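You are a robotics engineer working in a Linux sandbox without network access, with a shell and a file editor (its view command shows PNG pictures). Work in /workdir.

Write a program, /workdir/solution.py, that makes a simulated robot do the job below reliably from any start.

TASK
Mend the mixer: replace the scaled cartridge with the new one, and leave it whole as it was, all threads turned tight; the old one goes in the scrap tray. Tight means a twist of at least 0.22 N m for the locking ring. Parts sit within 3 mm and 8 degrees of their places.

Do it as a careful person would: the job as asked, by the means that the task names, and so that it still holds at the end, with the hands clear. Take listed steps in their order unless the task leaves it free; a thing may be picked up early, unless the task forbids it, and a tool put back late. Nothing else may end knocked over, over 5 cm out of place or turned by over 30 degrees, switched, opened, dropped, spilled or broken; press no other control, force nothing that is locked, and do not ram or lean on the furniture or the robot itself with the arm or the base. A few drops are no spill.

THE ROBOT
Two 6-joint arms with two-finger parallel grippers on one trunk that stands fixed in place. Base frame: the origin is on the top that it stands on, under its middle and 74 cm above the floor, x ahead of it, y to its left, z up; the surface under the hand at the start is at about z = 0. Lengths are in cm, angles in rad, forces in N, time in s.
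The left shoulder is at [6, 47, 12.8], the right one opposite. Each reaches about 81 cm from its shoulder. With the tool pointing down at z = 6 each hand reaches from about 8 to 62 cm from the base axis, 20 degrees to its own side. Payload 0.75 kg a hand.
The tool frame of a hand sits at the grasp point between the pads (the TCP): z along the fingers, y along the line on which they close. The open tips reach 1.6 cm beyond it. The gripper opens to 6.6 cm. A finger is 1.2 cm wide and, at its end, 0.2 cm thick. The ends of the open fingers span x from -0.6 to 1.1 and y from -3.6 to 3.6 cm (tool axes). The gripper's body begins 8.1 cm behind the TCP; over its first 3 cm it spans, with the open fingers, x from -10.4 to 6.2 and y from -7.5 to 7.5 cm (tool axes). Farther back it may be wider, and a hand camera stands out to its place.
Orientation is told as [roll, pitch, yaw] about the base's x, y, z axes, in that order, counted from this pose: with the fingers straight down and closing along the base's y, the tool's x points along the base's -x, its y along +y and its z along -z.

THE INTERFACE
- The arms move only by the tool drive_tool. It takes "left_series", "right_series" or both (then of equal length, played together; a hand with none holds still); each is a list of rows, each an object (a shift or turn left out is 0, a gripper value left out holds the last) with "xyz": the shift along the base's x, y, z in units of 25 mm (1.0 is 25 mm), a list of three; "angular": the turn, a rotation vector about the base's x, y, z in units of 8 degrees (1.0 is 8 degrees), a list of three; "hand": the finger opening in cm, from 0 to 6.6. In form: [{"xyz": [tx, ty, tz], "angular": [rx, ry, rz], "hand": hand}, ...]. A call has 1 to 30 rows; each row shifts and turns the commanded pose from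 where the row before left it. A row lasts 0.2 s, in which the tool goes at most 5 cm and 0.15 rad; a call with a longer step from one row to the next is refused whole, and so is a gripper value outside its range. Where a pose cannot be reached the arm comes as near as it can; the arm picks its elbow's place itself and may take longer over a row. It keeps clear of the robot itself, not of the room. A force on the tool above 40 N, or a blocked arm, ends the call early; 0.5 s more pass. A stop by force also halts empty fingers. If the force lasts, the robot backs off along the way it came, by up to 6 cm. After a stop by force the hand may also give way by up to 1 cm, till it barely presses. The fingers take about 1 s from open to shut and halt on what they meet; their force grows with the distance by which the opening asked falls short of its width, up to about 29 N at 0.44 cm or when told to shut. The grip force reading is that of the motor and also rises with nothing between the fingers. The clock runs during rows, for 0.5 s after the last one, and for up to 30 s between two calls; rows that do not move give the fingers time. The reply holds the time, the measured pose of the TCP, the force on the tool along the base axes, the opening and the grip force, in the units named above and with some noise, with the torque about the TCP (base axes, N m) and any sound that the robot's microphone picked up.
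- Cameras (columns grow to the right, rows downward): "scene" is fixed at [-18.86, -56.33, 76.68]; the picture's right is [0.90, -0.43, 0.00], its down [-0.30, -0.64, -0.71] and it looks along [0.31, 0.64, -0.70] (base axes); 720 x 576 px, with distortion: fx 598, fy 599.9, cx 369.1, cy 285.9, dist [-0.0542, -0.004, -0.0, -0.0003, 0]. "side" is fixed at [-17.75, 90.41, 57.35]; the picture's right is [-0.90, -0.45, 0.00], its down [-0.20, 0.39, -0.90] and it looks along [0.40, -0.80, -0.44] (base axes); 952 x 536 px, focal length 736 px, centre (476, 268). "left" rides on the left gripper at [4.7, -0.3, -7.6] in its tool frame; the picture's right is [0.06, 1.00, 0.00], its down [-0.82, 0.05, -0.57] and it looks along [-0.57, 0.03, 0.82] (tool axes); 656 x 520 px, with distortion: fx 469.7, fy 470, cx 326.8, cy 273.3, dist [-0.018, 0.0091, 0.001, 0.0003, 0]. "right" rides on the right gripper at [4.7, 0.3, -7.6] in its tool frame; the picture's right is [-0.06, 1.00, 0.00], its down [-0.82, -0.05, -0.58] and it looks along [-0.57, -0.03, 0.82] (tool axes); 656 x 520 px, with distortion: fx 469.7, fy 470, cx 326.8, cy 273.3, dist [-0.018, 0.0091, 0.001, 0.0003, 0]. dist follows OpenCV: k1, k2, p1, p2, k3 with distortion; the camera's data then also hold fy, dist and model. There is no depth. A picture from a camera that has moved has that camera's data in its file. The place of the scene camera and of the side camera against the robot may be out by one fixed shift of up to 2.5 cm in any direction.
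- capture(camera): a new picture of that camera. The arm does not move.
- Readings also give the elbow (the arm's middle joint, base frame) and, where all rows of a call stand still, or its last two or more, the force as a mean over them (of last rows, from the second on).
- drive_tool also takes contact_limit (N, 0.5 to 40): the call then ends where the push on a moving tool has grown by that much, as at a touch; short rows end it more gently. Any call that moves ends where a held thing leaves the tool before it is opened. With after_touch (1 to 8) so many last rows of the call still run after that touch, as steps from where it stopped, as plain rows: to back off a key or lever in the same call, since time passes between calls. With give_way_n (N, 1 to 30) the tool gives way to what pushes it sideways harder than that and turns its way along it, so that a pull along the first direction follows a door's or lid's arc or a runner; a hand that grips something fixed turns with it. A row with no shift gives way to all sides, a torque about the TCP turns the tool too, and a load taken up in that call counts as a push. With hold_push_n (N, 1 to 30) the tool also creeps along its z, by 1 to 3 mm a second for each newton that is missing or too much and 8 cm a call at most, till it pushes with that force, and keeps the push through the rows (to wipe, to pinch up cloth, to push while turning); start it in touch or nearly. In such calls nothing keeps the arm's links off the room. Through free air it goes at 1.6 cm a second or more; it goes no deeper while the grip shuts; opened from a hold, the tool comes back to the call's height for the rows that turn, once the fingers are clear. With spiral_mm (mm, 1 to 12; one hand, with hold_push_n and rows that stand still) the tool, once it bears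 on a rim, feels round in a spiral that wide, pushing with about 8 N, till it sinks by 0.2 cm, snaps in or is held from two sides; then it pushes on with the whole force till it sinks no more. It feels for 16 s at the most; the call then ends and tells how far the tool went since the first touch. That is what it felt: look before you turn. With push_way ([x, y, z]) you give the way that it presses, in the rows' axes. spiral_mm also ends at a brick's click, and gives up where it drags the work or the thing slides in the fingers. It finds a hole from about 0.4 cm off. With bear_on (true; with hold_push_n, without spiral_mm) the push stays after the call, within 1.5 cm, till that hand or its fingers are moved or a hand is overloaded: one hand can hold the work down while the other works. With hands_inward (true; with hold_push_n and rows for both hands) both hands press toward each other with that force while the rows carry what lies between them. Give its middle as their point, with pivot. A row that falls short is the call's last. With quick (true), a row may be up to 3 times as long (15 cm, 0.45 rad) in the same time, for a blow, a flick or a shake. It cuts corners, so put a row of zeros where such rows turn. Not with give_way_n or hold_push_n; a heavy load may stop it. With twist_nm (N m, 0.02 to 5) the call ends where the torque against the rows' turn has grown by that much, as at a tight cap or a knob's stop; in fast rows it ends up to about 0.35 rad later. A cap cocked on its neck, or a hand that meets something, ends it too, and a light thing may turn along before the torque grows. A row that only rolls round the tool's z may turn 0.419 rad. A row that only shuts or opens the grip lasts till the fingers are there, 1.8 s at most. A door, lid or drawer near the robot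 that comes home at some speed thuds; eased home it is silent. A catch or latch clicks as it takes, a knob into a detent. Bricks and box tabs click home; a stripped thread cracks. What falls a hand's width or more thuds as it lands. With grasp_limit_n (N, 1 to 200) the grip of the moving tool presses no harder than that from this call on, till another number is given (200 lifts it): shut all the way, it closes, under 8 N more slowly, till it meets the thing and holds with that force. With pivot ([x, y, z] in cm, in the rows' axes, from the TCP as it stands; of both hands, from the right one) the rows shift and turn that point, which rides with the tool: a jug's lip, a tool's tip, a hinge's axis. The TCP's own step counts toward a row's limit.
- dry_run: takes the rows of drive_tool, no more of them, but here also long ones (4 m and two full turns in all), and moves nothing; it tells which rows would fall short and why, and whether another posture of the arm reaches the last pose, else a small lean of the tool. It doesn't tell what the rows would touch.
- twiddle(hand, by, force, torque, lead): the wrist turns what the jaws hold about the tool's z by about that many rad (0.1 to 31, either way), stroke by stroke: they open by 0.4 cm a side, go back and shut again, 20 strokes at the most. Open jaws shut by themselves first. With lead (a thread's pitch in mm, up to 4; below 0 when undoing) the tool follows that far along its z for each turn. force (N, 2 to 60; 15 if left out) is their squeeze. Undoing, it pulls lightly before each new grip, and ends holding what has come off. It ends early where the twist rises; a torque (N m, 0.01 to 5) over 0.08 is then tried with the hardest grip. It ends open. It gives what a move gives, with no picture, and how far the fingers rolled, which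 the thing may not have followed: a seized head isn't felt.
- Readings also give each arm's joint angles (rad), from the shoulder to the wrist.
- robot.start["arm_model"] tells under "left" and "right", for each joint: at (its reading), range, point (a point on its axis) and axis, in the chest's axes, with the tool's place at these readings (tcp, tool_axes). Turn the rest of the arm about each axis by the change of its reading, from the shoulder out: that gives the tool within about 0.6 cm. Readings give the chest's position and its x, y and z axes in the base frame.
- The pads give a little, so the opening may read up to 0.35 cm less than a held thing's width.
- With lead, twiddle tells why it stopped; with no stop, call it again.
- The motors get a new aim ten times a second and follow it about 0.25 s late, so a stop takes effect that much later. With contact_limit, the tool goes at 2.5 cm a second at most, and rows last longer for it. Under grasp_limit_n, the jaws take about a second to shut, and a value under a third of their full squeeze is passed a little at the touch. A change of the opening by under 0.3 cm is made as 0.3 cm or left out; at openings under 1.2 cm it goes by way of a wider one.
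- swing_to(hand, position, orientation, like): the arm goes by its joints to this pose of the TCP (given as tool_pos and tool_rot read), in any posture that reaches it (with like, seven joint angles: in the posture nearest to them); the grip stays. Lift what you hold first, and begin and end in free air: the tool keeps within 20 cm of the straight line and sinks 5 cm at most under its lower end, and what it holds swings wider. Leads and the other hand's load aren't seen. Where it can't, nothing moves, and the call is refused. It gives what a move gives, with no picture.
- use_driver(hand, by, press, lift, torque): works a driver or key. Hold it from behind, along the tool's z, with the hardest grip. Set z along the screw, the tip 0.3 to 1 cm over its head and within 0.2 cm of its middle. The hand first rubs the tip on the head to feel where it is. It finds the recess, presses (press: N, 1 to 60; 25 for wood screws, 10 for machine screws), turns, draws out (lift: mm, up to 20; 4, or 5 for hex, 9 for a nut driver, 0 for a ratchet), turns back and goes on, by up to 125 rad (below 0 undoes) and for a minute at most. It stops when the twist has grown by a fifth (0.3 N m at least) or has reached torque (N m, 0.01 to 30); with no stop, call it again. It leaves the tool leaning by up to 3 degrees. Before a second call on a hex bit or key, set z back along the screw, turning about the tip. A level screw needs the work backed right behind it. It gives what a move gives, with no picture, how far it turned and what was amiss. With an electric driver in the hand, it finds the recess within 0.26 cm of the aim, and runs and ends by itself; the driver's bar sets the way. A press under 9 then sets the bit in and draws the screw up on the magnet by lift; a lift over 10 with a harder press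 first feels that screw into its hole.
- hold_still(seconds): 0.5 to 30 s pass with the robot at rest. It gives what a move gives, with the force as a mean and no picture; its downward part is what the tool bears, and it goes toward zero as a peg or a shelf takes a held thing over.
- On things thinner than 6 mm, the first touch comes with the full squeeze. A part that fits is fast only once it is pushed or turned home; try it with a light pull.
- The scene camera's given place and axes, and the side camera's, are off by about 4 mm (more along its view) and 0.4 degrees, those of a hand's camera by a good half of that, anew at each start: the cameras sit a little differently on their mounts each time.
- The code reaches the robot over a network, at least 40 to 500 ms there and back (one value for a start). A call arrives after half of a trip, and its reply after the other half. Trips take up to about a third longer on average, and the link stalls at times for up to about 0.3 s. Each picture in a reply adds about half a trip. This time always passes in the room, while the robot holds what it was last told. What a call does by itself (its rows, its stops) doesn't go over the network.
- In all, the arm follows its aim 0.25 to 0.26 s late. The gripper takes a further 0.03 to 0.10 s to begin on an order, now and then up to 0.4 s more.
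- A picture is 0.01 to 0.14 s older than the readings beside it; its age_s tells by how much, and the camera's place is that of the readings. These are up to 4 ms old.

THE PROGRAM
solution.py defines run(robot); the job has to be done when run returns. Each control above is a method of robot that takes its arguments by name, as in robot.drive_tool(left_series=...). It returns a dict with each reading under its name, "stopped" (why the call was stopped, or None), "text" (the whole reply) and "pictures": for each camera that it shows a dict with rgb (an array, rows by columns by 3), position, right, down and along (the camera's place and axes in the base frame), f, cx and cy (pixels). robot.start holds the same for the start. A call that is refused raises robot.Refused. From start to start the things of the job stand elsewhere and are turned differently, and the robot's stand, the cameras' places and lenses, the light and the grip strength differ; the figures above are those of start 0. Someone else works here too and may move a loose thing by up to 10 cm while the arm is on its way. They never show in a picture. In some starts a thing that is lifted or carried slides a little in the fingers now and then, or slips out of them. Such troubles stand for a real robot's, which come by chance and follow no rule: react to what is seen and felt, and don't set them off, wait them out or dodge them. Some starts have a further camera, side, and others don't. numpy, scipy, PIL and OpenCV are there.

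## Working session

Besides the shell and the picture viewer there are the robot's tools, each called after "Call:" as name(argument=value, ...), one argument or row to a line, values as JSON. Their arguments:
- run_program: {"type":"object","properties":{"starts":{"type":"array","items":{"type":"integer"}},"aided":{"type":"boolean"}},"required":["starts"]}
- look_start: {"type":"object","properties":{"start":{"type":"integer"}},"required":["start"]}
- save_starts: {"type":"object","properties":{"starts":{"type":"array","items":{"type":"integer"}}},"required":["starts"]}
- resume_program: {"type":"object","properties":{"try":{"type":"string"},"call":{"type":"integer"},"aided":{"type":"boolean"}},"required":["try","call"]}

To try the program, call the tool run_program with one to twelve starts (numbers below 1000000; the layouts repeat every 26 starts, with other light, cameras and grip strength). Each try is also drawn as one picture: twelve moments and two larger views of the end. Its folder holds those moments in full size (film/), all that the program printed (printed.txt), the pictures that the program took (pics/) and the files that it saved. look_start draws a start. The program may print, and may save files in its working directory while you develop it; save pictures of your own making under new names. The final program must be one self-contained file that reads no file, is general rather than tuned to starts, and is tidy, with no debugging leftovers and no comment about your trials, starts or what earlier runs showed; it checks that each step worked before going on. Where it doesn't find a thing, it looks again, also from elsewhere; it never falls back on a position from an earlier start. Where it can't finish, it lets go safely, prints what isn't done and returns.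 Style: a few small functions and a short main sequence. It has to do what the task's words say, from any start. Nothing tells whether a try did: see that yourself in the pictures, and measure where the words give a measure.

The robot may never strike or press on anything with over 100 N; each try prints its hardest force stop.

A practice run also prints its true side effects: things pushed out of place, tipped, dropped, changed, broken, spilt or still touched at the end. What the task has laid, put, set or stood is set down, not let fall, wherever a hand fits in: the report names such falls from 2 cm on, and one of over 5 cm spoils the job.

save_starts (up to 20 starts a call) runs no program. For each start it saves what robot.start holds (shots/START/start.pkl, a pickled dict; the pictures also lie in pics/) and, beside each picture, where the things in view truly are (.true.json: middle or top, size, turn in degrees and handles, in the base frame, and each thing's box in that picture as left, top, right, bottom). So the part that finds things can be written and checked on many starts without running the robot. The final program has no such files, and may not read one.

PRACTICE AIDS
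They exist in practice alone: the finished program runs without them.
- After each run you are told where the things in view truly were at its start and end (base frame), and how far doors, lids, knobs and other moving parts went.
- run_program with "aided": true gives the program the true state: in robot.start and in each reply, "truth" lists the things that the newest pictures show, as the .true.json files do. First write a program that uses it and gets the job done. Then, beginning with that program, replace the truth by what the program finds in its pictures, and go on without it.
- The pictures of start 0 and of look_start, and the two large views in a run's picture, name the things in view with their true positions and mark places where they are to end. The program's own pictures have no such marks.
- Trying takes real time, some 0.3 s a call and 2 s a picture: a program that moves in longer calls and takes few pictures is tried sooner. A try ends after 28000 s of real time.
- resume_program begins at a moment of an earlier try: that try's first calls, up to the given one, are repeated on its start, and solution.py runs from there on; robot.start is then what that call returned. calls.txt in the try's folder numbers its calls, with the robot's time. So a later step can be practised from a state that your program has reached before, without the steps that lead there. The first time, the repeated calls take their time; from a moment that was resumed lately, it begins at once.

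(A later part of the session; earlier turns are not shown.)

```bash
cd /workdir && sed -n 900,1357p solution.py
```

```text
    left.swing((20, 30, 34), 0)
    views = [find_mixer(left)]
    rounds = ((-225, 28), (-180, 22), (-135, 28), (-90, 21), (-45, 27), (0, 22), (45, 25), (90, 22))
    views += views_from(left, [lookout(left, np.radians(yaw), z) for yaw, z in rounds])
    calibrate(left, views + views_from(left, [tool_pose(21 * UP, np.radians(yaw)) for yaw in (70, -20, -110, -200)]))
    views += views_from(left, [tool_pose((-3, 8, 30), np.radians(yaw)) for yaw in (-200, -150, -40, 20, 80)])
    bench.bare, bench.height, left.leaflet = map_table(views, left.base)
    right.leaflet = left.leaflet
    bench.call(right).error[12:] = left.error[12:]
    rounds = ((-35, 26), (-15, 19), (0, 28), (25, 19), (50, 26), (10, 22))
    others = views_from(right, [lookout(right, bearing(-right.shoulder) + np.radians(yaw), z) for yaw, z in rounds])
    calibrate(right, others)
    bench.call(left)
    views += others + [right.look()]
    NEW.pose, _ = max((locate(bench, view, NEW, np.array([0, -8, 0]), 32) for view in views), key=score_of)
    bench.tray = max(map(tray_depth, views), key=np.max)


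# ---------------------------------------------------------------- finding, taking and setting down

PAD = 0.8  # from the TCP to where the pads bear on a part


def stations(bench, arm, at, turns, offsets):
    """Tool poses with room for the hand: turned so far from the arm's bearing, so far short of a place and so high."""
    poses = [upright(at * [1, 1, 0], bearing(at - arm.shoulder) + turn) @ tool_pose((-back, 0, z))
             for (back, z), turn in product(offsets, turns)]
    for T in poses:
        T[2, 3] = min(max(T[2, 3], 21 * (norm(T[:2, 3]) < 13)), arm.ceiling(T[:3, 3]) - 0.5)
    return [T for T, room in zip(poses, bench.room(poses, gripper(OPEN), arm.load))
            if room > 0.3 and T[2, 3] > 8 and apply(inv(arm.base), T[:3, 3])[0] > -3 and arm.reaches(T)]


def look_from(bench, arm, T):
    bench.call(arm).travel(T, None if arm.load else OPEN)
    return arm.look()


def look_at(bench, arm, at, turns, offsets=((2, 15), (6, 15), (6, 22), (12, 25))):
    """A view from the first of these stations that shows a place best; None if the hand gets to none."""
    poses, around = stations(bench, arm, at, turns, offsets), at + np.vstack([circle(2.3, z, 8) for z in (-1.5, 1.5)])
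    return look_from(bench, arm, max(poses, key=lambda T: arm.preview(T).shows(around).sum())) if poses else None


def look_closely(bench, part, at):
    """The best find of a part about a place; from a second side if the first fails."""
    finds = [(part.pose, 0, None)]
    for turns in ((0, 0.8, -0.8), (1.6, -1.6, 2.4, -2.4)):
        view = look_at(bench, bench.arm_for(at, bench.owner(part)), at, turns)
        finds += [(*locate(bench, view, part, at, 3), view)] if view else []
        if score_of(finds[-1]) > SEEN:
            break
    return max(finds, key=score_of)


def look_round(bench, part, centre):
    """Places where views from all round a centre seem to show a part."""
    arm = bench.arm_for(centre, bench.arm)
    views = [look_from(bench, arm, T) for T in stations(bench, arm, centre, np.linspace(-2.6, 2.6, 6), [(0, 25)])]
    places = [UP * OLD.mouth] if norm(centre[:2]) < 9 else []
    for T, share in [locate(bench, view, part, centre * [1, 1, 0], 25) for view in views]:
        place = apply(T, part.shape.middle)
        places += [place] if share > 0.5 and all(norm(place - other) > 1.5 for other in places) else []
    return places


def search(bench, part):
    """Finds a part at its last place or, if it has gone, ever farther round that, and calls the arm that saw it."""
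    def merit(find):
        misses = sum(norm(apply(find[0], part.shape.middle) - miss) < 2.5 for miss in part.misses)
        return score_of(find) - 0.15 * misses * (score_of(find) < 0.87)

    last = part.middle
    best, enough = look_closely(bench, part, last), 0.9 if part.fallen else SEEN
    for centre in [last, *last + circle(20, 0, 6)]:
        if merit(best) < enough:
            finds = [look_closely(bench, part, place) for place in look_round(bench, part, centre)]
            best, enough = max([best, *finds], key=merit), SEEN + 0.09
    if score_of(best) < SEEN:
        raise Failure(f"the {part.name} is nowhere to be seen")
    (part.pose, _, view), part.fallen = best, False
    bench.call(view.arm)


def find_tray(bench):
    """Looks for the tray at its last place, then round that, till its whole width shows."""
    for offset, turn in product([ORIGIN, *circle(15, 0, 6)], (0, 1.6, -1.6, 2.7)):
        at = bench.tray_middle + offset
        view = look_at(bench, bench.arm_for(at, bench.left), at, [turn], [(6, 25), (2, 25)])
        if view and tray_depth(view).max() > 2.5:
            bench.tray = tray_depth(view)
            if bench.tray.max() > 4.8:
                return
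    raise Failure("the scrap tray is nowhere to be seen")


def find_lug(bench):
    """Looks down on the new cartridge from one side after another, till its lug shows."""
    turns = wrapped(yaw_of(NEW.pose) + np.arange(4) * QUARTER - bearing(NEW.middle - bench.arm.shoulder))
    for turn in sorted(turns, key=abs):
        view = look_at(bench, bench.arm, NEW.middle, turn + np.array([0, 0.3, -0.3]), [(1, 14.5), (4, 14.5), (4, 22)])
        found, share = locate(bench, view, NEW, NEW.middle, 2) if view else (None, 0)
        lug = lug_pose(view, found) if share > SEEN else None
        if lug is not None:
            NEW.pose = lug
            return
    raise Trouble("the new cartridge's lug does not show")


def grasp_pose(part, turn, lean=0.0):
    """The tool's pose round a part, turned against it and leaning, with the tips clear of what it rests on."""
    heading = bearing(part.pose[:3, 2 * part.lying])
    T = tool_pose(apply(part.pose, UP * (part.grip - PAD)), heading + turn, lean) @ pose(-PAD * UP)
    floor = (part.pose - part.shape.resting(part.pose))[2, 3]
    return raised(T, max(0, floor + 1.85 - T[2, 3]))


def rest_of(part, held):
    """By how many quarter turns a held part is off upright when it is set down, and the tool's lean for that."""
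    angle = np.arctan2(-held[0, 2], -held[2, 2])
    step = 2 if part is HANDLE and held[2, 0] > -0.66 else 1  # the handle only rolls over on the tip of its lever
    ways = [(abs(quarters), quarters * QUARTER - angle) for quarters in range(-2, 3, step)]
    return min(ways, key=lambda way: (max(abs(way[1]), 0.95), way[0]))


def grasp_cost(bench, part, T, turn, lean):
    """Least for a grasp from which the part can be fitted, more the farther that leaves it from standing upright."""
    held = inv(T) @ part.pose
    quarters, last_lean = rest_of(part, held)
    on_lever = part is HANDLE and abs(held[1, 0]) > 0.75
    if abs(held[1, 2]) > 0.22 or on_lever or abs(last_lean) > 1 or not bench.arm.reaches(T):
        return np.inf
    fits = held[2, 2] < -0.98 and bench.left.reaches(tool_pose(UP * (part.seat + part.grip), turn))
    return 1.3 * (not fits) + (part is not OLD) * quarters + 0.3 * abs(lean) + 0.3 * abs(last_lean) + 0.1 * abs(turn)


def best_grasp(bench, part):
    """The turn and lean of the best grasp that has room; chance has a say once one has failed."""
    grasps = np.radians(list(product(range(-180, 180, 15), [0] if part.mounted else [0, 25, -25, 45, -45])))
    poses = [grasp_pose(part, *grasp) for grasp in grasps]
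    merit = np.random.default_rng(len(part.misses)).uniform(0, 0.5, len(grasps)) * (len(part.misses) - 1)
    if not part.mounted:
        merit += np.minimum(bench.room(poses, gripper(part.width + 2), part), 1.2)
        merit[bench.room(poses, np.vstack([HAND, HAND - 4 * UP]), part) < 0] = -np.inf
    merit -= [grasp_cost(bench, part, T, *grasp) for T, grasp in zip(poses, grasps)]
    if merit.max() == -np.inf:
        raise Trouble(f"the {bench.arm.side} hand does not get at the {part.name}")
    return grasps[merit.argmax()]


def close_on(arm, part):
    """Grips the part; goes a little higher if the fingers have caught what is under it, lower if nothing."""
    for _ in range(3):
        arm.relieve()
        arm.grip(0)
        if abs(arm.opening - part.width) < 0.35:
            arm.load, arm.held, part.misses = part, inv(arm.tool) @ part.pose, ()
            return
        goal = raised(arm.tool, 0.25 * np.sign(arm.opening - part.width))
        arm.grip(part.width + 2)
        arm.move(raised(goal, 1.5))
        arm.descend(goal, 0.5)
    raise Trouble(f"the fingers missed the {part.name}")


def let_go(arm):
    arm.relieve()
    part, arm.load = arm.load, None
    part.pose = arm.tool @ arm.held
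    arm.grip(part.width + 2)
    arm.move(arm.tool @ pose(-4 * UP))


def reach_for(bench, part):
    """Brings the fingers round a part, following it by sight, and grips it."""
    arm = bench.arm
    part.misses += (part.middle,)
    if part is NEW and part.standing and not part.mounted and arm is bench.left:
        find_lug(bench)
    grasp = best_grasp(bench, part)
    arm.travel(grasp_pose(part, *grasp) @ pose(-4 * UP), part.width + 2)
    for back in (1.5, 0):
        view = arm.look()
        found, share = refine(view, part.shape, part.pose, shift=0.3, rise=0.1, tilt=0.005)
        if share > SEEN - 0.2:
            part.pose = found
        elif part.mounted or view.shows(part.middle[None]).all():
            raise Trouble(f"the {part.name} is no longer there")
        goal = grasp_pose(part, *grasp) @ pose(-back * UP)
        arm.descend(goal, 0.7)
        if (arm.tool - goal)[2, 3] > 0.9:
            arm.move(raised(arm.tool, 4))
            raise Trouble(f"the hand does not get down to the {part.name}")
    arm.settle(goal)
    close_on(arm, part)


def way_down(arm):
    """Tool poses that bring the load to rest over the origin, as nearly upright as may be."""
    quarters, lean = rest_of(arm.load, arm.held)
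    if arm.load is HANDLE and quarters == 1:  # the lever's tip stays on the table, and the hub rolls over
        way, slopes = np.sign(lean), np.linspace(1.3, 0.25, 6)
        arc = zip(8 * np.cos(slopes) - 2 * slopes - 7.2, 8 * np.sin(slopes) + 0.3, slopes - 0.25)
        return [tool_pose((way * x, 0, z), 0, way * tilt) for x, z, tilt in arc]
    return [raised(arm.load.shape.resting(tool_pose(ORIGIN, 0, lean) @ arm.held) @ inv(arm.held), 1)]


def set_down(arm, path):
    """Follows these tool poses, lowers the load till it is borne, and lets go."""
    arm.travel(raised(path[0], 4))
    arm.descend(path[0], 1.5)
    for T in path[1:]:
        arm.move(T)
    arm.lower(7)
    if not -3.5 < (arm.tool - path[-1])[2, 3] < 1.5:
        raise Trouble(f"the {arm.load.name} did not come to stand")
    let_go(arm)


def set_aside(bench):
    """Stands whatever the hand holds on a free spot."""
    arm, part = bench.arm, bench.arm.load
    if part:
        path = way_down(arm)
        rest = replace(part, pose=path[-1] @ arm.held)
        next_grasp = tool_pose(path[-1][:3, 3]) if rest.standing or len(path) > 1 else grasp_pose(rest, 0, QUARTER / 2)
        set_down(arm, bench.free_spot(part, rest.pose, [*path, next_grasp]) @ path)


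def bin_it(bench):
    """Sets the held cartridge down in the middle of the tray, if that is still there."""
    arm, middle = bench.arm, bench.tray_middle
    view = look_at(bench, arm, middle + 1.5 * UP, (0, 0.8, -0.8, 1.6, -1.6), [(1, 17)])
    if not view or arm.held[2, 2] < -0.9 and tray_depth(view)[cell_of(middle)] < 2:  # a leaning load would hide it
        raise Trouble("the scrap tray is no longer there")
    spots = [upright(middle + 0.4 * UP, yaw_of(arm.tool) + turn) @ way_down(arm)[0] for turn in (0, QUARTER, -QUARTER)]
    set_down(arm, [max(spots, key=arm.reaches)])
    OLD.placed = True


# ---------------------------------------------------------------- work on the mixer

def roll(arm, angle, **options):
    """Rolls the wrist to this angle, following the thread."""
    lead = PITCH * (angle - arm.q[5]) / (2 * np.pi) if arm.load is RING else 0
    aim = arm.aim + arm.joints_for(raised(arm.tool, lead)) - arm.q
    arm.drive(np.r_[aim[:5], angle], **options)


def regrip(arm, angle):
    """Lets go of the ring, rolls the wrist to this angle and grips the ring again."""
    RING.pose, arm.load = pose(UP * (arm.tool @ arm.held)[2, 3]), None
    arm.grip(5.4)
    roll(arm, angle)
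    arm.settle(grasp_pose(RING, yaw_of(arm.tool)))
    close_on(arm, RING)


def unscrew(arm):
    """Turns the ring back, stroke by stroke, till it follows a light pull."""
    for _ in range(9):
        regrip(arm, -ROLL_RANGE)
        roll(arm, ROLL_RANGE)
        z, aim = arm.tool[2, 3], arm.aim
        for _ in range(5):
            arm.push(UP * 0.3)
            if arm.tool[2, 3] > z + 0.5:
                return
            if arm.force[2] < -12:
                break
        arm.drive(aim)
    let_go(arm)
    raise Trouble("the locking ring does not come off its thread")


def tighten(arm, running):
    """Turns on by a degree at a time, and unwinds the wrist; returns the most twist that read over the running one."""
    peak = 0
    for _ in range(10):
        if peak < TIGHT + 0.13 and arm.opening > RING.width - 0.12:  # less tells that the pads are rolling off
            arm.drive(arm.aim - [0, 0, 0, 0, 0, 0.02])
            peak = max(peak, arm.twist - running)
    arm.drive(np.r_[arm.aim[:5], arm.q[5]])
    return peak


def screw_down(arm):
    """Turns the ring down, stroke by stroke; tells whether it got tight, with a margin for the reading's noise."""
    twists = [0.15]  # their median is the wrist's own friction, which reads while the ring runs freely
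    for _ in range(14):
        regrip(arm, ROLL_RANGE)
        arm.push(-0.15 * UP)
        for angle in np.linspace(ROLL_RANGE - 0.3, 0.1 - ROLL_RANGE, 4):
            roll(arm, angle, twist_nm=0.13)
            if arm.stopped or arm.twist > np.median(twists) + 0.12:
                break
            twists.append(arm.twist)
        else:
            continue
        peak = tighten(arm, np.median(twists))
        if peak > TIGHT + 0.05:
            print(f"The locking ring is tightened with {peak:.2f} N m.")
            return True
    return False


def lift(arm, height):
    """Draws the held part straight up."""
    start = arm.tool
    for rise in np.arange(0.6, height + 1):
        arm.move(raised(start, rise))
        if arm.force[2] < -25:
            arm.move(start)
            let_go(arm)
            raise Trouble("what the hand holds does not come off")


def clear_of_mixer(part):
    """The height of a part's foot at which it is free of the mixer."""
    return 1 + (part.mouth if part.shape is CARTRIDGE else OLD.seat + 6.6)


def take(bench, part):
    """Takes a part from the mixer or from the table."""
    arm, part.placed = bench.arm, False
    reach_for(bench, part)
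    if part.mounted:
        if part is RING:
            unscrew(arm)
        lift(arm, clear_of_mixer(part) - part.pose[2, 3])
    else:
        arm.move(arm.tool @ pose(-4 * UP))


def check_hold(arm):
    """Measures where the part now is in the fingers; one that has tipped there has to be taken anew."""
    part = arm.load
    found, share = refine(arm.look(), part.shape, arm.tool @ arm.held, rise=0.3, tilt=0.03)
    if share < SEEN - 0.2 or found[2, 2] < np.cos(0.12):
        raise Trouble(f"the {part.name} is askew in the fingers")
    level = arm.tool @ arm.held
    level = turned(level, wrapped(yaw_of(found) - yaw_of(level)))
    arm.held = inv(arm.tool) @ pose(apply(found, part.shape.middle) - apply(level, part.shape.middle)) @ level


def goes_home(arm, goal):
    """Lowers the held part; a keyed one that hangs is turned to and fro, a clipped one is pressed till it snaps."""
    part, straight = arm.load, arm.aim[5]
    arm.lower(9)
    for angle in straight + np.radians([-4, 4, -8, 8]):
        if len(part.shape.boxes) and (arm.tool - goal)[2, 3] > 0.25 and "snap" not in arm.sounds:
            roll(arm, angle)
            arm.lower(9)
    if (arm.tool - goal)[2, 3] > {NEW: 0.25, RING: 0.9}.get(part, 0.5):
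        return False
    if part in (HANDLE, SHROUD):
        if "snap" not in arm.sounds:
            roll(arm, straight)
            arm.lower(28)
        return "snap" in arm.sounds
    return True


def put_on(arm, part):
    """Lines the held part up over its seat and lowers it; where it catches, lifts it and tries a hair to one side."""
    seat = pose(UP * part.seat)
    arm.travel(raised(seat @ inv(arm.held), clear_of_mixer(part) + 0.3 - part.seat))
    for count in range(6):
        check_hold(arm)
        aside = 0.07 * np.sqrt(count) * np.array([np.cos(2.4 * count), np.sin(2.4 * count), 0])
        goal = pose(aside) @ seat @ inv(arm.held)
        mouth = raised(goal, part.mouth - part.seat + 0.3)
        if arm.descend(mouth, 0.6):
            arm.settle(mouth)
            if goes_home(arm, goal):
                arm.relieve()
                part.placed = screw_down(arm) if part is RING else True
                let_go(arm)
                return
        lift(arm, max(1, (mouth - arm.tool)[2, 3] + 1))
    raise Trouble(f"the {part.name} does not go home")


# ---------------------------------------------------------------- the job

def remove(bench, part):
    """Tells whether the part is seen to be off the mixer; if not, takes it."""
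    search(bench, part)
    if not part.mounted:
        return True
    take(bench, part)
    return False


def scrap(bench, part):
    """Tells whether the part is seen in the tray; if not, brings it there, or within reach of the arm that can."""
    find_tray(bench)
    search(bench, part)
    if part.placed and bench.tray[cell_of(part.middle)] > 1 and part.middle[2] < 4.5:
        return True
    take(bench, part)
    if bench.arm is bench.owner(part):
        bin_it(bench)
    return False


def refit(bench, part):
    """Tells whether the part is seen on its seat; if not, takes it, and fits it if it is upright in the left hand."""
    search(bench, part)
    if part.placed and norm(part.pose[:3, 3] - UP * part.seat) < 0.35:
        return True
    take(bench, part)
    if bench.arm is bench.left and bench.arm.held[2, 2] < -0.99:
        put_on(bench.arm, part)
    return False


def insist(step, bench, part):
    """Repeats a step, each time with empty hands and from what is then seen, till it finds its part in place."""
    for _ in range(20):
        try:
            set_aside(bench)
            for other in PARTS:
                if other.fallen:
                    search(bench, other)
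            if step(bench, part):
                return
        except Trouble as trouble:
            print(f"Once more, as {trouble}.")
    raise Failure(f"the {part.name} does not get to its place")


def withdraw(bench):
    """Sets down what is still held, and takes the hand clear."""
    for _ in range(4):
        try:
            set_aside(bench)
            park(bench.arm)
            return
        except (Trouble, bench.arm.robot.Refused) as trouble:
            print(f"On withdrawing, {trouble}.")


def run(robot):
    steps = [(remove, HANDLE), (remove, SHROUD), (remove, LIMITER), (remove, RING), (scrap, OLD),
             (refit, NEW), (refit, RING), (refit, LIMITER), (refit, SHROUD), (refit, HANDLE)]
    bench = Bench(robot)
    try:
        survey(bench)
        while steps:
            step, part = steps[0]
            insist(step, bench, part)
            del steps[0]
        print("The mixer is mended.")
    except (Failure, Trouble, robot.Refused) as failure:
        undone = ", ".join(f"{step.__name__} the {part.name}" for step, part in steps)
        print(f"Stopped, as {failure}. Not done: {undone}.")
    withdraw(bench)
```

```bash
cd /workdir && ls; ls -d */04[6-9]* */05* 2>/dev/null
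```

```text
dev
out
pics
runs
shots
solution.py
solution_v5.py
solution_v6.py
solution_v7.py
src
src_v1
src_v2
src_v3
src_v4
src_v5
src_v6
src_v7
start0
runs/046_start211
runs/046_start213
runs/046_start215
runs/046_start218
runs/046_start219
runs/046_start220
runs/046_start221
runs/046_start222
runs/046_start223
runs/046_start224
runs/046_start225
runs/046_start231
runs/047_start46
runs/047_start47
runs/047_start48
runs/047_start49
runs/047_start50
runs/047_start51
runs/047_start54
runs/047_start55
runs/047_start56
runs/047_start57
runs/047_start58
runs/047_start59
runs/048_start46
runs/048_start54
runs/049_start54
runs/050_start54
runs/051_start54
runs/052_start54
```

```bash
cd /workdir && for d in runs/048* runs/049* runs/05*; do echo "== $d"; ls $d | tr '\n' ' '; echo; wc -l < $d/calls.txt; head -c 500 $d/printed.txt; echo; done; echo; for d in runs/047*; do echo "== $d"; cat $d/printed.txt; done
```

```text
== runs/048_start46
calls.txt film film.png log.pkl out.txt pics printed.txt solution.py 
633

== runs/048_start54
calls.txt film film.png log.pkl out.txt pics printed.txt solution.py 
637

== runs/049_start54
calls.txt film film.png pics printed.txt solution.py 
380
t: 654.5
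left_tool_pos: [16.06, 29.22, 30.94]
left_tool_rot: [0.04, -0.056, -1.625]
left_wrist_force: [0.0, 0.1, 0.0]
left_mean force: [-0.29, -0.32, 0.42]
left_torque: [0.03, 0.01, 0.02]
left_gripper_width: 3.65
left_grip_force: 0.0
left_joint angles: [1.059, -0.515, 0.0, 1.78, -0.003, 1.808, -0.565]
left_elbow: [1.3, 55.4, 41.81]
right_tool_pos: [4.18, -12.37, 5.6]
right_tool_rot: [0.039, 0.017, 0.222]
right_wrist_force: [0.1, 5.6, -0.3]
right_mean force: [0.03, 4.74, 1.08]
right_torque: [-0.0
== runs/050_start54
calls.txt film film.png pics printed.txt solution.py 
349
['right_tool_pos: [2.97, -14.13, 5.42]', 'right_tool_rot: [-0.014, 0.028, 0.422]', 'right_wrist_force: [0.3, -0.1, -4.5]', 'right_gripper_width: 3.61', 'right_grip_force: 0.1']
[('new cartridge', [4.8, -12.6, 3.3], -151.0)]

== runs/051_start54
calls.txt film film.png pics printed.txt solution.py 
343
[]
[('new cartridge', [3.5, -13.3, 3.3], -155.0)]

== runs/052_start54
calls.txt film film.png pics printed.txt solution.py 
346
['right_tool_pos: [2.99, -13.56, 5.17]', 'right_tool_rot: [0.016, 0.012, 0.415]', 'right_wrist_force: [0.5, 1.0, 3.2]', 'right_gripper_width: 3.65', 'right_grip_force: 0.1']
[('new cartridge', [3.5, -13.3, 3.3], -155.0)]


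== runs/047_start46
Once more, as the hand does not get down to the new cartridge.
The locking ring is tightened with 0.36 N m.
The mixer is mended.
== runs/047_start47
The locking ring is tightened with 0.39 N m.
Once more, as the heat limiter is no longer there.
The mixer is mended.
== runs/047_start48
Once more, as the locking ring has slipped out of the fingers.
The locking ring is tightened with 0.45 N m.
The mixer is mended.
== runs/047_start49
Once more, as the locking ring has slipped out of the fingers.
The locking ring is tightened with 0.40 N m.
The mixer is mended.
== runs/047_start50
The locking ring is tightened with 0.39 N m.
The mixer is mended.
== runs/047_start51
The locking ring is tightened with 0.36 N m.
The mixer is mended.
== runs/047_start54
Once more, as the fingers missed the new cartridge.
The locking ring is tightened with 0.42 N m.
The mixer is mended.
== runs/047_start55
The locking ring is tightened with 0.39 N m.
Once more, as the handle is no longer there.
The mixer is mended.
== runs/047_start56
The locking ring is tightened with 0.35 N m.
The mixer is mended.
== runs/047_start57
The locking ring is tightened with 0.39 N m.
The mixer is mended.
== runs/047_start58
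The locking ring is tightened with 0.35 N m.
The mixer is mended.
== runs/047_start59
The locking ring is tightened with 0.35 N m.
The mixer is mended.
```

Call:
run_program(
  starts=[60,61,62,63,64,65,66,67,68,69,70,71],
  aided=false,
)

```text
start 60: the program ran to its end; ended at 973 s after 649 calls; force stops 0; side effects: none; picture: runs/053_start60/film.png
truly, at the start (base frame, cm): new cartridge middle [13.8, -8.0, 3.3], turned -165.0 degrees; mixer shroud middle [16.0, 12.0, 13.0], turned -90.0 degrees; mixer handle middle [13.0, 12.0, 16.5], turned -90.0 degrees; scrap top [20.0, -23.0, 0.4], turned -94.0 degrees; mixer leaflet middle [43.4, 40.3, 13.3], turned -79.0 degrees; notebook middle [47.0, -36.0, 0.7], turned -82.0 degrees; scrap tray middle [20.0, -23.0, 1.4], turned -94.0 degrees
truly, at the end (base frame, cm): new cartridge middle [15.9, 12.0, 13.5], turned -89.0 degrees; mixer shroud middle [16.0, 12.0, 13.0], turned -90.0 degrees; mixer handle middle [13.0, 12.0, 16.5], turned -90.0 degrees; scaled cartridge middle [19.8, -23.0, 3.7], turned -29.0 degrees; scrap top [20.0, -23.0, 0.4], turned -94.0 degrees; scrap tray middle [20.0, -23.0, 1.4], turned -94.0 degrees; mixer leaflet middle [43.4, 40.3, 13.3], turned -79.0 degrees; notebook middle [47.0, -36.0, 0.7], turned -82.0 degrees
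The locking ring is tightened with 0.37 N m.
The mixer is mended.

start 61: the program ran to its end; ended at 905 s after 607 calls; force stops 0; side effects: none; picture: runs/053_start61/film.png
truly, at the start (base frame, cm): new cartridge middle [17.2, -18.0, 3.3], turned 53.0 degrees; mixer shroud middle [16.0, 12.0, 13.0], turned -90.0 degrees; mixer handle middle [13.0, 12.0, 16.5], turned -90.0 degrees; scrap top [21.0, -3.9, 0.4], turned 179.0 degrees; mixer leaflet middle [46.7, 42.1, 13.3], turned -92.0 degrees; notebook middle [47.0, -36.0, 0.7], turned -82.0 degrees; scrap tray middle [21.0, -3.9, 1.4], turned 179.0 degrees
truly, at the end (base frame, cm): new cartridge middle [15.8, 12.0, 13.5], turned -86.0 degrees; mixer shroud middle [16.0, 12.0, 13.0], turned -91.0 degrees; mixer handle middle [13.0, 11.9, 16.5], turned -89.0 degrees; scaled cartridge middle [20.9, -3.9, 3.7], turned -167.0 degrees; scrap top [21.0, -3.9, 0.4], turned 179.0 degrees; mixer leaflet middle [46.7, 42.1, 13.3], turned -92.0 degrees; scrap tray middle [21.0, -3.9, 1.4], turned 179.0 degrees; notebook middle [47.0, -36.0, 0.7], turned -82.0 degrees
The locking ring is tightened with 0.37 N m.
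The mixer is mended.

start 62: the program ran to its end; ended at 869 s after 599 calls; force stops 0; side effects: none; picture: runs/053_start62/film.png
truly, at the start (base frame, cm): new cartridge middle [8.8, -7.7, 3.3], turned -23.0 degrees; mixer shroud middle [16.0, 7.0, 13.0], turned -90.0 degrees; mixer handle middle [13.0, 7.0, 16.5], turned -90.0 degrees; scrap top [20.0, -28.0, 0.4], turned -94.0 degrees; scrap tray middle [20.0, -28.0, 1.4], turned -94.0 degrees; mixer leaflet middle [32.4, 43.0, 13.3], turned -108.0 degrees; marker pen middle [49.0, -26.0, 0.9], turned -15.0 degrees
truly, at the end (base frame, cm): new cartridge middle [15.8, 6.9, 13.5], turned -92.0 degrees; mixer shroud middle [16.0, 7.0, 13.0], turned -90.0 degrees; mixer handle middle [13.0, 7.1, 16.5], turned -92.0 degrees; scaled cartridge middle [20.3, -28.2, 3.7], turned -37.0 degrees; scrap top [20.0, -28.0, 0.4], turned -94.0 degrees; scrap tray middle [20.0, -28.0, 1.4], turned -94.0 degrees; mixer leaflet middle [32.4, 43.0, 13.3], turned -108.0 degrees; marker pen middle [49.0, -26.0, 0.9], turned -15.0 degrees; notebook middle [47.0, -41.0, 0.7], turned -82.0 degrees
The locking ring is tightened with 0.40 N m.
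The mixer is mended.

start 63: the program ran to its end; ended at 908 s after 599 calls; force stops 0; side effects: none; picture: runs/053_start63/film.png
truly, at the start (base frame, cm): new cartridge middle [8.6, -4.1, 3.3], turned -19.0 degrees; mixer shroud middle [16.0, 12.0, 13.0], turned -90.0 degrees; mixer handle middle [13.0, 12.0, 16.5], turned -90.0 degrees; scrap top [14.3, -13.7, 0.4], turned 3.0 degrees; mixer leaflet middle [36.8, 30.1, 13.3], turned -82.0 degrees; notebook middle [47.0, -36.0, 0.7], turned -82.0 degrees
truly, at the end (base frame, cm): new cartridge middle [15.9, 12.0, 13.5], turned -90.0 degrees; mixer shroud middle [16.0, 12.0, 13.0], turned -90.0 degrees; mixer handle middle [13.0, 12.0, 16.5], turned -90.0 degrees; scaled cartridge middle [14.3, -13.3, 3.7], turned -7.0 degrees; scrap top [14.3, -13.7, 0.4], turned 3.0 degrees; mixer leaflet middle [36.8, 30.1, 13.3], turned -82.0 degrees; scrap tray middle [14.3, -13.7, 1.4], turned 3.0 degrees; notebook middle [47.0, -36.0, 0.7], turned -82.0 degrees
The locking ring is tightened with 0.39 N m.
The mixer is mended.

start 64: the program ran to its end; ended at 874 s after 585 calls; force stops 0; side effects: none; picture: runs/053_start64/film.png
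truly, at the start (base frame, cm): new cartridge middle [11.2, 0.9, 3.3], turned 14.0 degrees; mixer shroud middle [16.0, 12.0, 13.0], turned -90.0 degrees; mixer handle middle [13.0, 12.0, 16.5], turned -90.0 degrees; scrap top [20.0, -23.0, 0.4], turned -94.0 degrees; mixer leaflet middle [41.7, 48.4, 13.3], turned -105.0 degrees; notebook middle [47.0, -36.0, 0.7], turned -82.0 degrees; scrap tray middle [20.0, -23.0, 1.4], turned -94.0 degrees
truly, at the end (base frame, cm): new cartridge middle [15.8, 12.0, 13.5], turned -85.0 degrees; mixer shroud middle [16.0, 12.0, 13.0], turned -90.0 degrees; mixer handle middle [13.0, 11.9, 16.4], turned -88.0 degrees; scaled cartridge middle [19.8, -23.3, 3.7], turned -21.0 degrees; scrap top [20.0, -23.0, 0.4], turned -94.0 degrees; scrap tray middle [20.0, -23.0, 1.4], turned -94.0 degrees; mixer leaflet middle [41.7, 48.4, 13.3], turned -105.0 degrees; notebook middle [47.0, -36.0, 0.7], turned -82.0 degrees; marker pen middle [49.0, -21.0, 0.9], turned -15.0 degrees
The locking ring is tightened with 0.35 N m.
The mixer is mended.

start 65: the program ran to its end; ended at 960 s after 591 calls; force stops 0; side effects: none; picture: runs/053_start65/film.png
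truly, at the start (base frame, cm): new cartridge middle [1.8, 14.9, 3.3], turned -48.0 degrees; mixer shroud middle [16.0, 12.0, 13.0], turned -90.0 degrees; mixer handle middle [13.0, 12.0, 16.5], turned -90.0 degrees; scrap top [15.3, -13.2, 0.4], turned -127.0 degrees; mixer leaflet middle [39.9, 37.9, 13.3], turned -110.0 degrees; notebook middle [47.0, -36.0, 0.7], turned -82.0 degrees
truly, at the end (base frame, cm): new cartridge middle [15.8, 12.0, 13.5], turned -88.0 degrees; mixer shroud middle [16.0, 12.0, 13.0], turned -90.0 degrees; mixer handle middle [13.0, 12.0, 16.5], turned -90.0 degrees; scaled cartridge middle [15.2, -12.8, 3.7], turned -14.0 degrees; scrap top [15.3, -13.2, 0.4], turned -127.0 degrees; scrap tray middle [15.3, -13.2, 1.4], turned -127.0 degrees; mixer leaflet middle [39.9, 37.9, 13.3], turned -110.0 degrees; notebook middle [47.0, -36.0, 0.7], turned -82.0 degrees; marker pen middle [49.0, -21.0, 0.9], turned -15.0 degrees
The locking ring is tightened with 0.35 N m.
The mixer is mended.

start 66: the program ran to its end; ended at 918 s after 646 calls; force stops 0; side effects: none; picture: runs/053_start66/film.png
truly, at the start (base frame, cm): new cartridge middle [17.7, -10.1, 3.3], turned 38.0 degrees; mixer shroud middle [16.0, 12.0, 13.0], turned -90.0 degrees; mixer handle middle [13.0, 12.0, 16.5], turned -90.0 degrees; scrap top [20.0, -23.0, 0.4], turned -94.0 degrees; mixer leaflet middle [33.1, 43.2, 13.3], turned -77.0 degrees; notebook middle [47.0, -36.0, 0.7], turned -82.0 degrees; scrap tray middle [20.0, -23.0, 1.4], turned -94.0 degrees
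truly, at the end (base frame, cm): new cartridge middle [15.8, 12.0, 13.5], turned -89.0 degrees; mixer shroud middle [16.0, 12.0, 13.0], turned -90.0 degrees; mixer handle middle [13.0, 12.0, 16.5], turned -89.0 degrees; scaled cartridge middle [20.2, -22.6, 3.7], turned -27.0 degrees; scrap top [20.0, -23.0, 0.4], turned -94.0 degrees; mixer leaflet middle [33.1, 43.2, 13.3], turned -77.0 degrees; scrap tray middle [20.0, -23.0, 1.4], turned -94.0 degrees; notebook middle [47.0, -36.0, 0.7], turned -82.0 degrees
The locking ring is tightened with 0.39 N m.
The mixer is mended.

start 67: the program ran to its end; ended at 1114 s after 618 calls; force stops 0; side effects: none; picture: runs/053_start67/film.png
truly, at the start (base frame, cm): new cartridge middle [15.4, -0.5, 3.3], turned -81.0 degrees; mixer shroud middle [16.0, 12.0, 13.0], turned -90.0 degrees; mixer handle middle [13.0, 12.0, 16.5], turned -90.0 degrees; scrap top [11.7, -19.2, 0.4], turned -170.0 degrees; mixer leaflet middle [40.3, 32.8, 13.3], turned -99.0 degrees; notebook middle [47.0, -36.0, 0.7], turned -82.0 degrees
truly, at the end (base frame, cm): new cartridge middle [15.8, 12.0, 13.5], turned -90.0 degrees; mixer shroud middle [16.0, 12.0, 13.0], turned -90.0 degrees; mixer handle middle [13.0, 12.0, 16.5], turned -90.0 degrees; scaled cartridge middle [11.6, -19.0, 3.7], turned -11.0 degrees; scrap top [11.7, -19.2, 0.4], turned -170.0 degrees; scrap tray middle [11.7, -19.2, 1.4], turned -170.0 degrees; mixer leaflet middle [40.3, 32.8, 13.3], turned -99.0 degrees; notebook middle [47.0, -36.0, 0.7], turned -82.0 degrees; marker pen middle [49.0, -21.0, 0.9], turned -15.0 degrees
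The locking ring is tightened with 0.40 N m.
The mixer is mended.

start 68: the program ran to its end; ended at 894 s after 587 calls; force stops 0; side effects: none; picture: runs/053_start68/film.png
truly, at the start (base frame, cm): new cartridge middle [22.4, 1.9, 3.3], turned 105.0 degrees; mixer shroud middle [16.0, 12.0, 13.0], turned -90.0 degrees; mixer handle middle [13.0, 12.0, 16.5], turned -90.0 degrees; scrap top [14.2, -12.1, 0.4], turned -65.0 degrees; mixer leaflet middle [37.0, 32.3, 13.3], turned -95.0 degrees; notebook middle [47.0, -36.0, 0.7], turned -82.0 degrees
truly, at the end (base frame, cm): mixer shroud middle [16.0, 12.0, 13.0], turned -90.0 degrees; mixer handle middle [13.0, 12.0, 16.5], turned -90.0 degrees; scaled cartridge middle [14.5, -12.3, 3.7], turned -12.0 degrees; scrap top [14.2, -12.1, 0.4], turned -65.0 degrees; mixer leaflet middle [37.0, 32.3, 13.3], turned -95.0 degrees; scrap tray middle [14.2, -12.1, 1.4], turned -65.0 degrees; notebook middle [47.0, -36.0, 0.7], turned -82.0 degrees; marker pen middle [49.0, -21.0, 0.9], turned -15.0 degrees
The locking ring is tightened with 0.40 N m.
The mixer is mended.

start 69: the program ran to its end; ended at 1155 s after 671 calls; force stops 0; side effects: none; picture: runs/053_start69/film.png
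truly, at the start (base frame, cm): new cartridge middle [18.6, -1.6, 3.3], turned 25.0 degrees; mixer shroud middle [16.0, 12.0, 13.0], turned -90.0 degrees; mixer handle middle [13.0, 12.0, 16.5], turned -90.0 degrees; scrap top [15.5, -16.5, 0.4], turned 168.0 degrees; mixer leaflet middle [35.8, 37.3, 13.3], turned -80.0 degrees; notebook middle [47.0, -36.0, 0.7], turned -82.0 degrees
truly, at the end (base frame, cm): new cartridge middle [15.9, 12.0, 13.5], turned -93.0 degrees; mixer shroud middle [16.0, 12.0, 13.0], turned -91.0 degrees; mixer handle middle [13.0, 12.0, 16.5], turned -90.0 degrees; scaled cartridge middle [15.0, -15.8, 3.7], turned -15.0 degrees; scrap top [15.5, -16.5, 0.4], turned 167.0 degrees; mixer leaflet middle [35.8, 37.3, 13.3], turned -80.0 degrees; scrap tray middle [15.5, -16.5, 1.4], turned 167.0 degrees; notebook middle [47.0, -36.0, 0.7], turned -82.0 degrees
Once more, as the locking ring is no longer there.
The locking ring is tightened with 0.36 N m.
The mixer is mended.

start 70: the program ran to its end; ended at 1055 s after 684 calls; force stops 0; side effects: none; picture: runs/053_start70/film.png
truly, at the start (base frame, cm): new cartridge middle [5.2, 7.9, 3.3], turned -2.0 degrees; mixer shroud middle [16.0, 12.0, 13.0], turned -90.0 degrees; mixer handle middle [13.0, 12.0, 16.5], turned -90.0 degrees; scrap top [20.0, -23.0, 0.4], turned -94.0 degrees; mixer leaflet middle [43.9, 39.5, 13.3], turned -83.0 degrees; notebook middle [47.0, -36.0, 0.7], turned -82.0 degrees; scrap tray middle [20.0, -23.0, 1.4], turned -94.0 degrees
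truly, at the end (base frame, cm): new cartridge middle [15.9, 12.0, 13.5], turned -88.0 degrees; mixer shroud middle [16.0, 12.0, 13.0], turned -90.0 degrees; mixer handle middle [13.0, 12.0, 16.5], turned -90.0 degrees; scaled cartridge middle [20.2, -22.3, 3.7], turned -28.0 degrees; scrap top [20.0, -23.0, 0.4], turned -94.0 degrees; scrap tray middle [20.0, -23.0, 1.4], turned -94.0 degrees; mixer leaflet middle [43.9, 39.5, 13.3], turned -83.0 degrees; notebook middle [47.0, -36.0, 0.7], turned -82.0 degrees; marker pen middle [49.0, -21.0, 0.9], turned -15.0 degrees
The locking ring is tightened with 0.43 N m.
The mixer is mended.

start 71: the program ran to its end; ended at 980 s after 635 calls; force stops 0; side effects: none; picture: runs/053_start71/film.png
truly, at the start (base frame, cm): new cartridge middle [18.2, -10.5, 3.3], turned -121.0 degrees; mixer shroud middle [16.0, 2.0, 13.0], turned -90.0 degrees; mixer handle middle [13.0, 2.0, 16.5], turned -90.0 degrees; scrap top [17.4, -23.9, 0.4], turned 103.0 degrees; mixer leaflet middle [35.2, 41.2, 13.3], turned -80.0 degrees; scrap tray middle [17.4, -23.9, 1.4], turned 103.0 degrees; marker pen middle [49.0, -31.0, 0.9], turned -15.0 degrees
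truly, at the end (base frame, cm): new cartridge middle [15.9, 2.0, 13.5], turned -93.0 degrees; mixer shroud middle [16.0, 2.0, 13.0], turned -90.0 degrees; mixer handle middle [13.0, 2.0, 16.5], turned -90.0 degrees; scaled cartridge middle [17.3, -23.6, 3.7], turned -26.0 degrees; scrap top [17.4, -23.9, 0.4], turned 103.0 degrees; scrap tray middle [17.4, -23.9, 1.4], turned 103.0 degrees; mixer leaflet middle [35.2, 41.2, 13.3], turned -80.0 degrees
The locking ring is tightened with 0.42 N m.
The mixer is mended.
```

```bash
cd /workdir && cat dev/seat.py && python3 dev/seat.py 053 && cmp solution.py runs/053_start60/solution.py && echo same
```

```text
# crops of the mixer's top from the last look-at-seat pictures of unaided runs
import sys,json,glob,cv2,numpy as np
rows=[]
for d in sorted(glob.glob(f'/workdir/runs/{sys.argv[1]}_start*')):
    fs=sorted(glob.glob(d+'/pics/*_left.json'))[1:]
    P=np.array([json.load(open(f))['position'] for f in fs])
    last=P[-1]; sel=[i for i in range(len(fs)) if np.linalg.norm(P[i]-last)<1.6][-5:]
    ims=[]
    for i in sel:
        im=cv2.imread(fs[i][:-4]+'png'); im=np.clip((im/255.)**.7*280,0,255).astype(np.uint8)[130:430,180:480]
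        im=cv2.resize(im,(150,150),interpolation=cv2.INTER_AREA); cv2.putText(im,d.split('start')[-1]+':'+fs[i].split('/')[-1][:3],(3,14),0,.45,(0,255,255),1); ims.append(im)
    ims+=[np.zeros((150,150,3),np.uint8)]*(5-len(ims)); rows.append(np.hstack(ims))
rows+=[np.zeros_like(rows[0])]*(len(rows)%2); h=len(rows)//2
cv2.imwrite('/workdir/out/a.png',np.hstack([np.vstack(rows[:h]),np.vstack(rows[h:])]))
same
```

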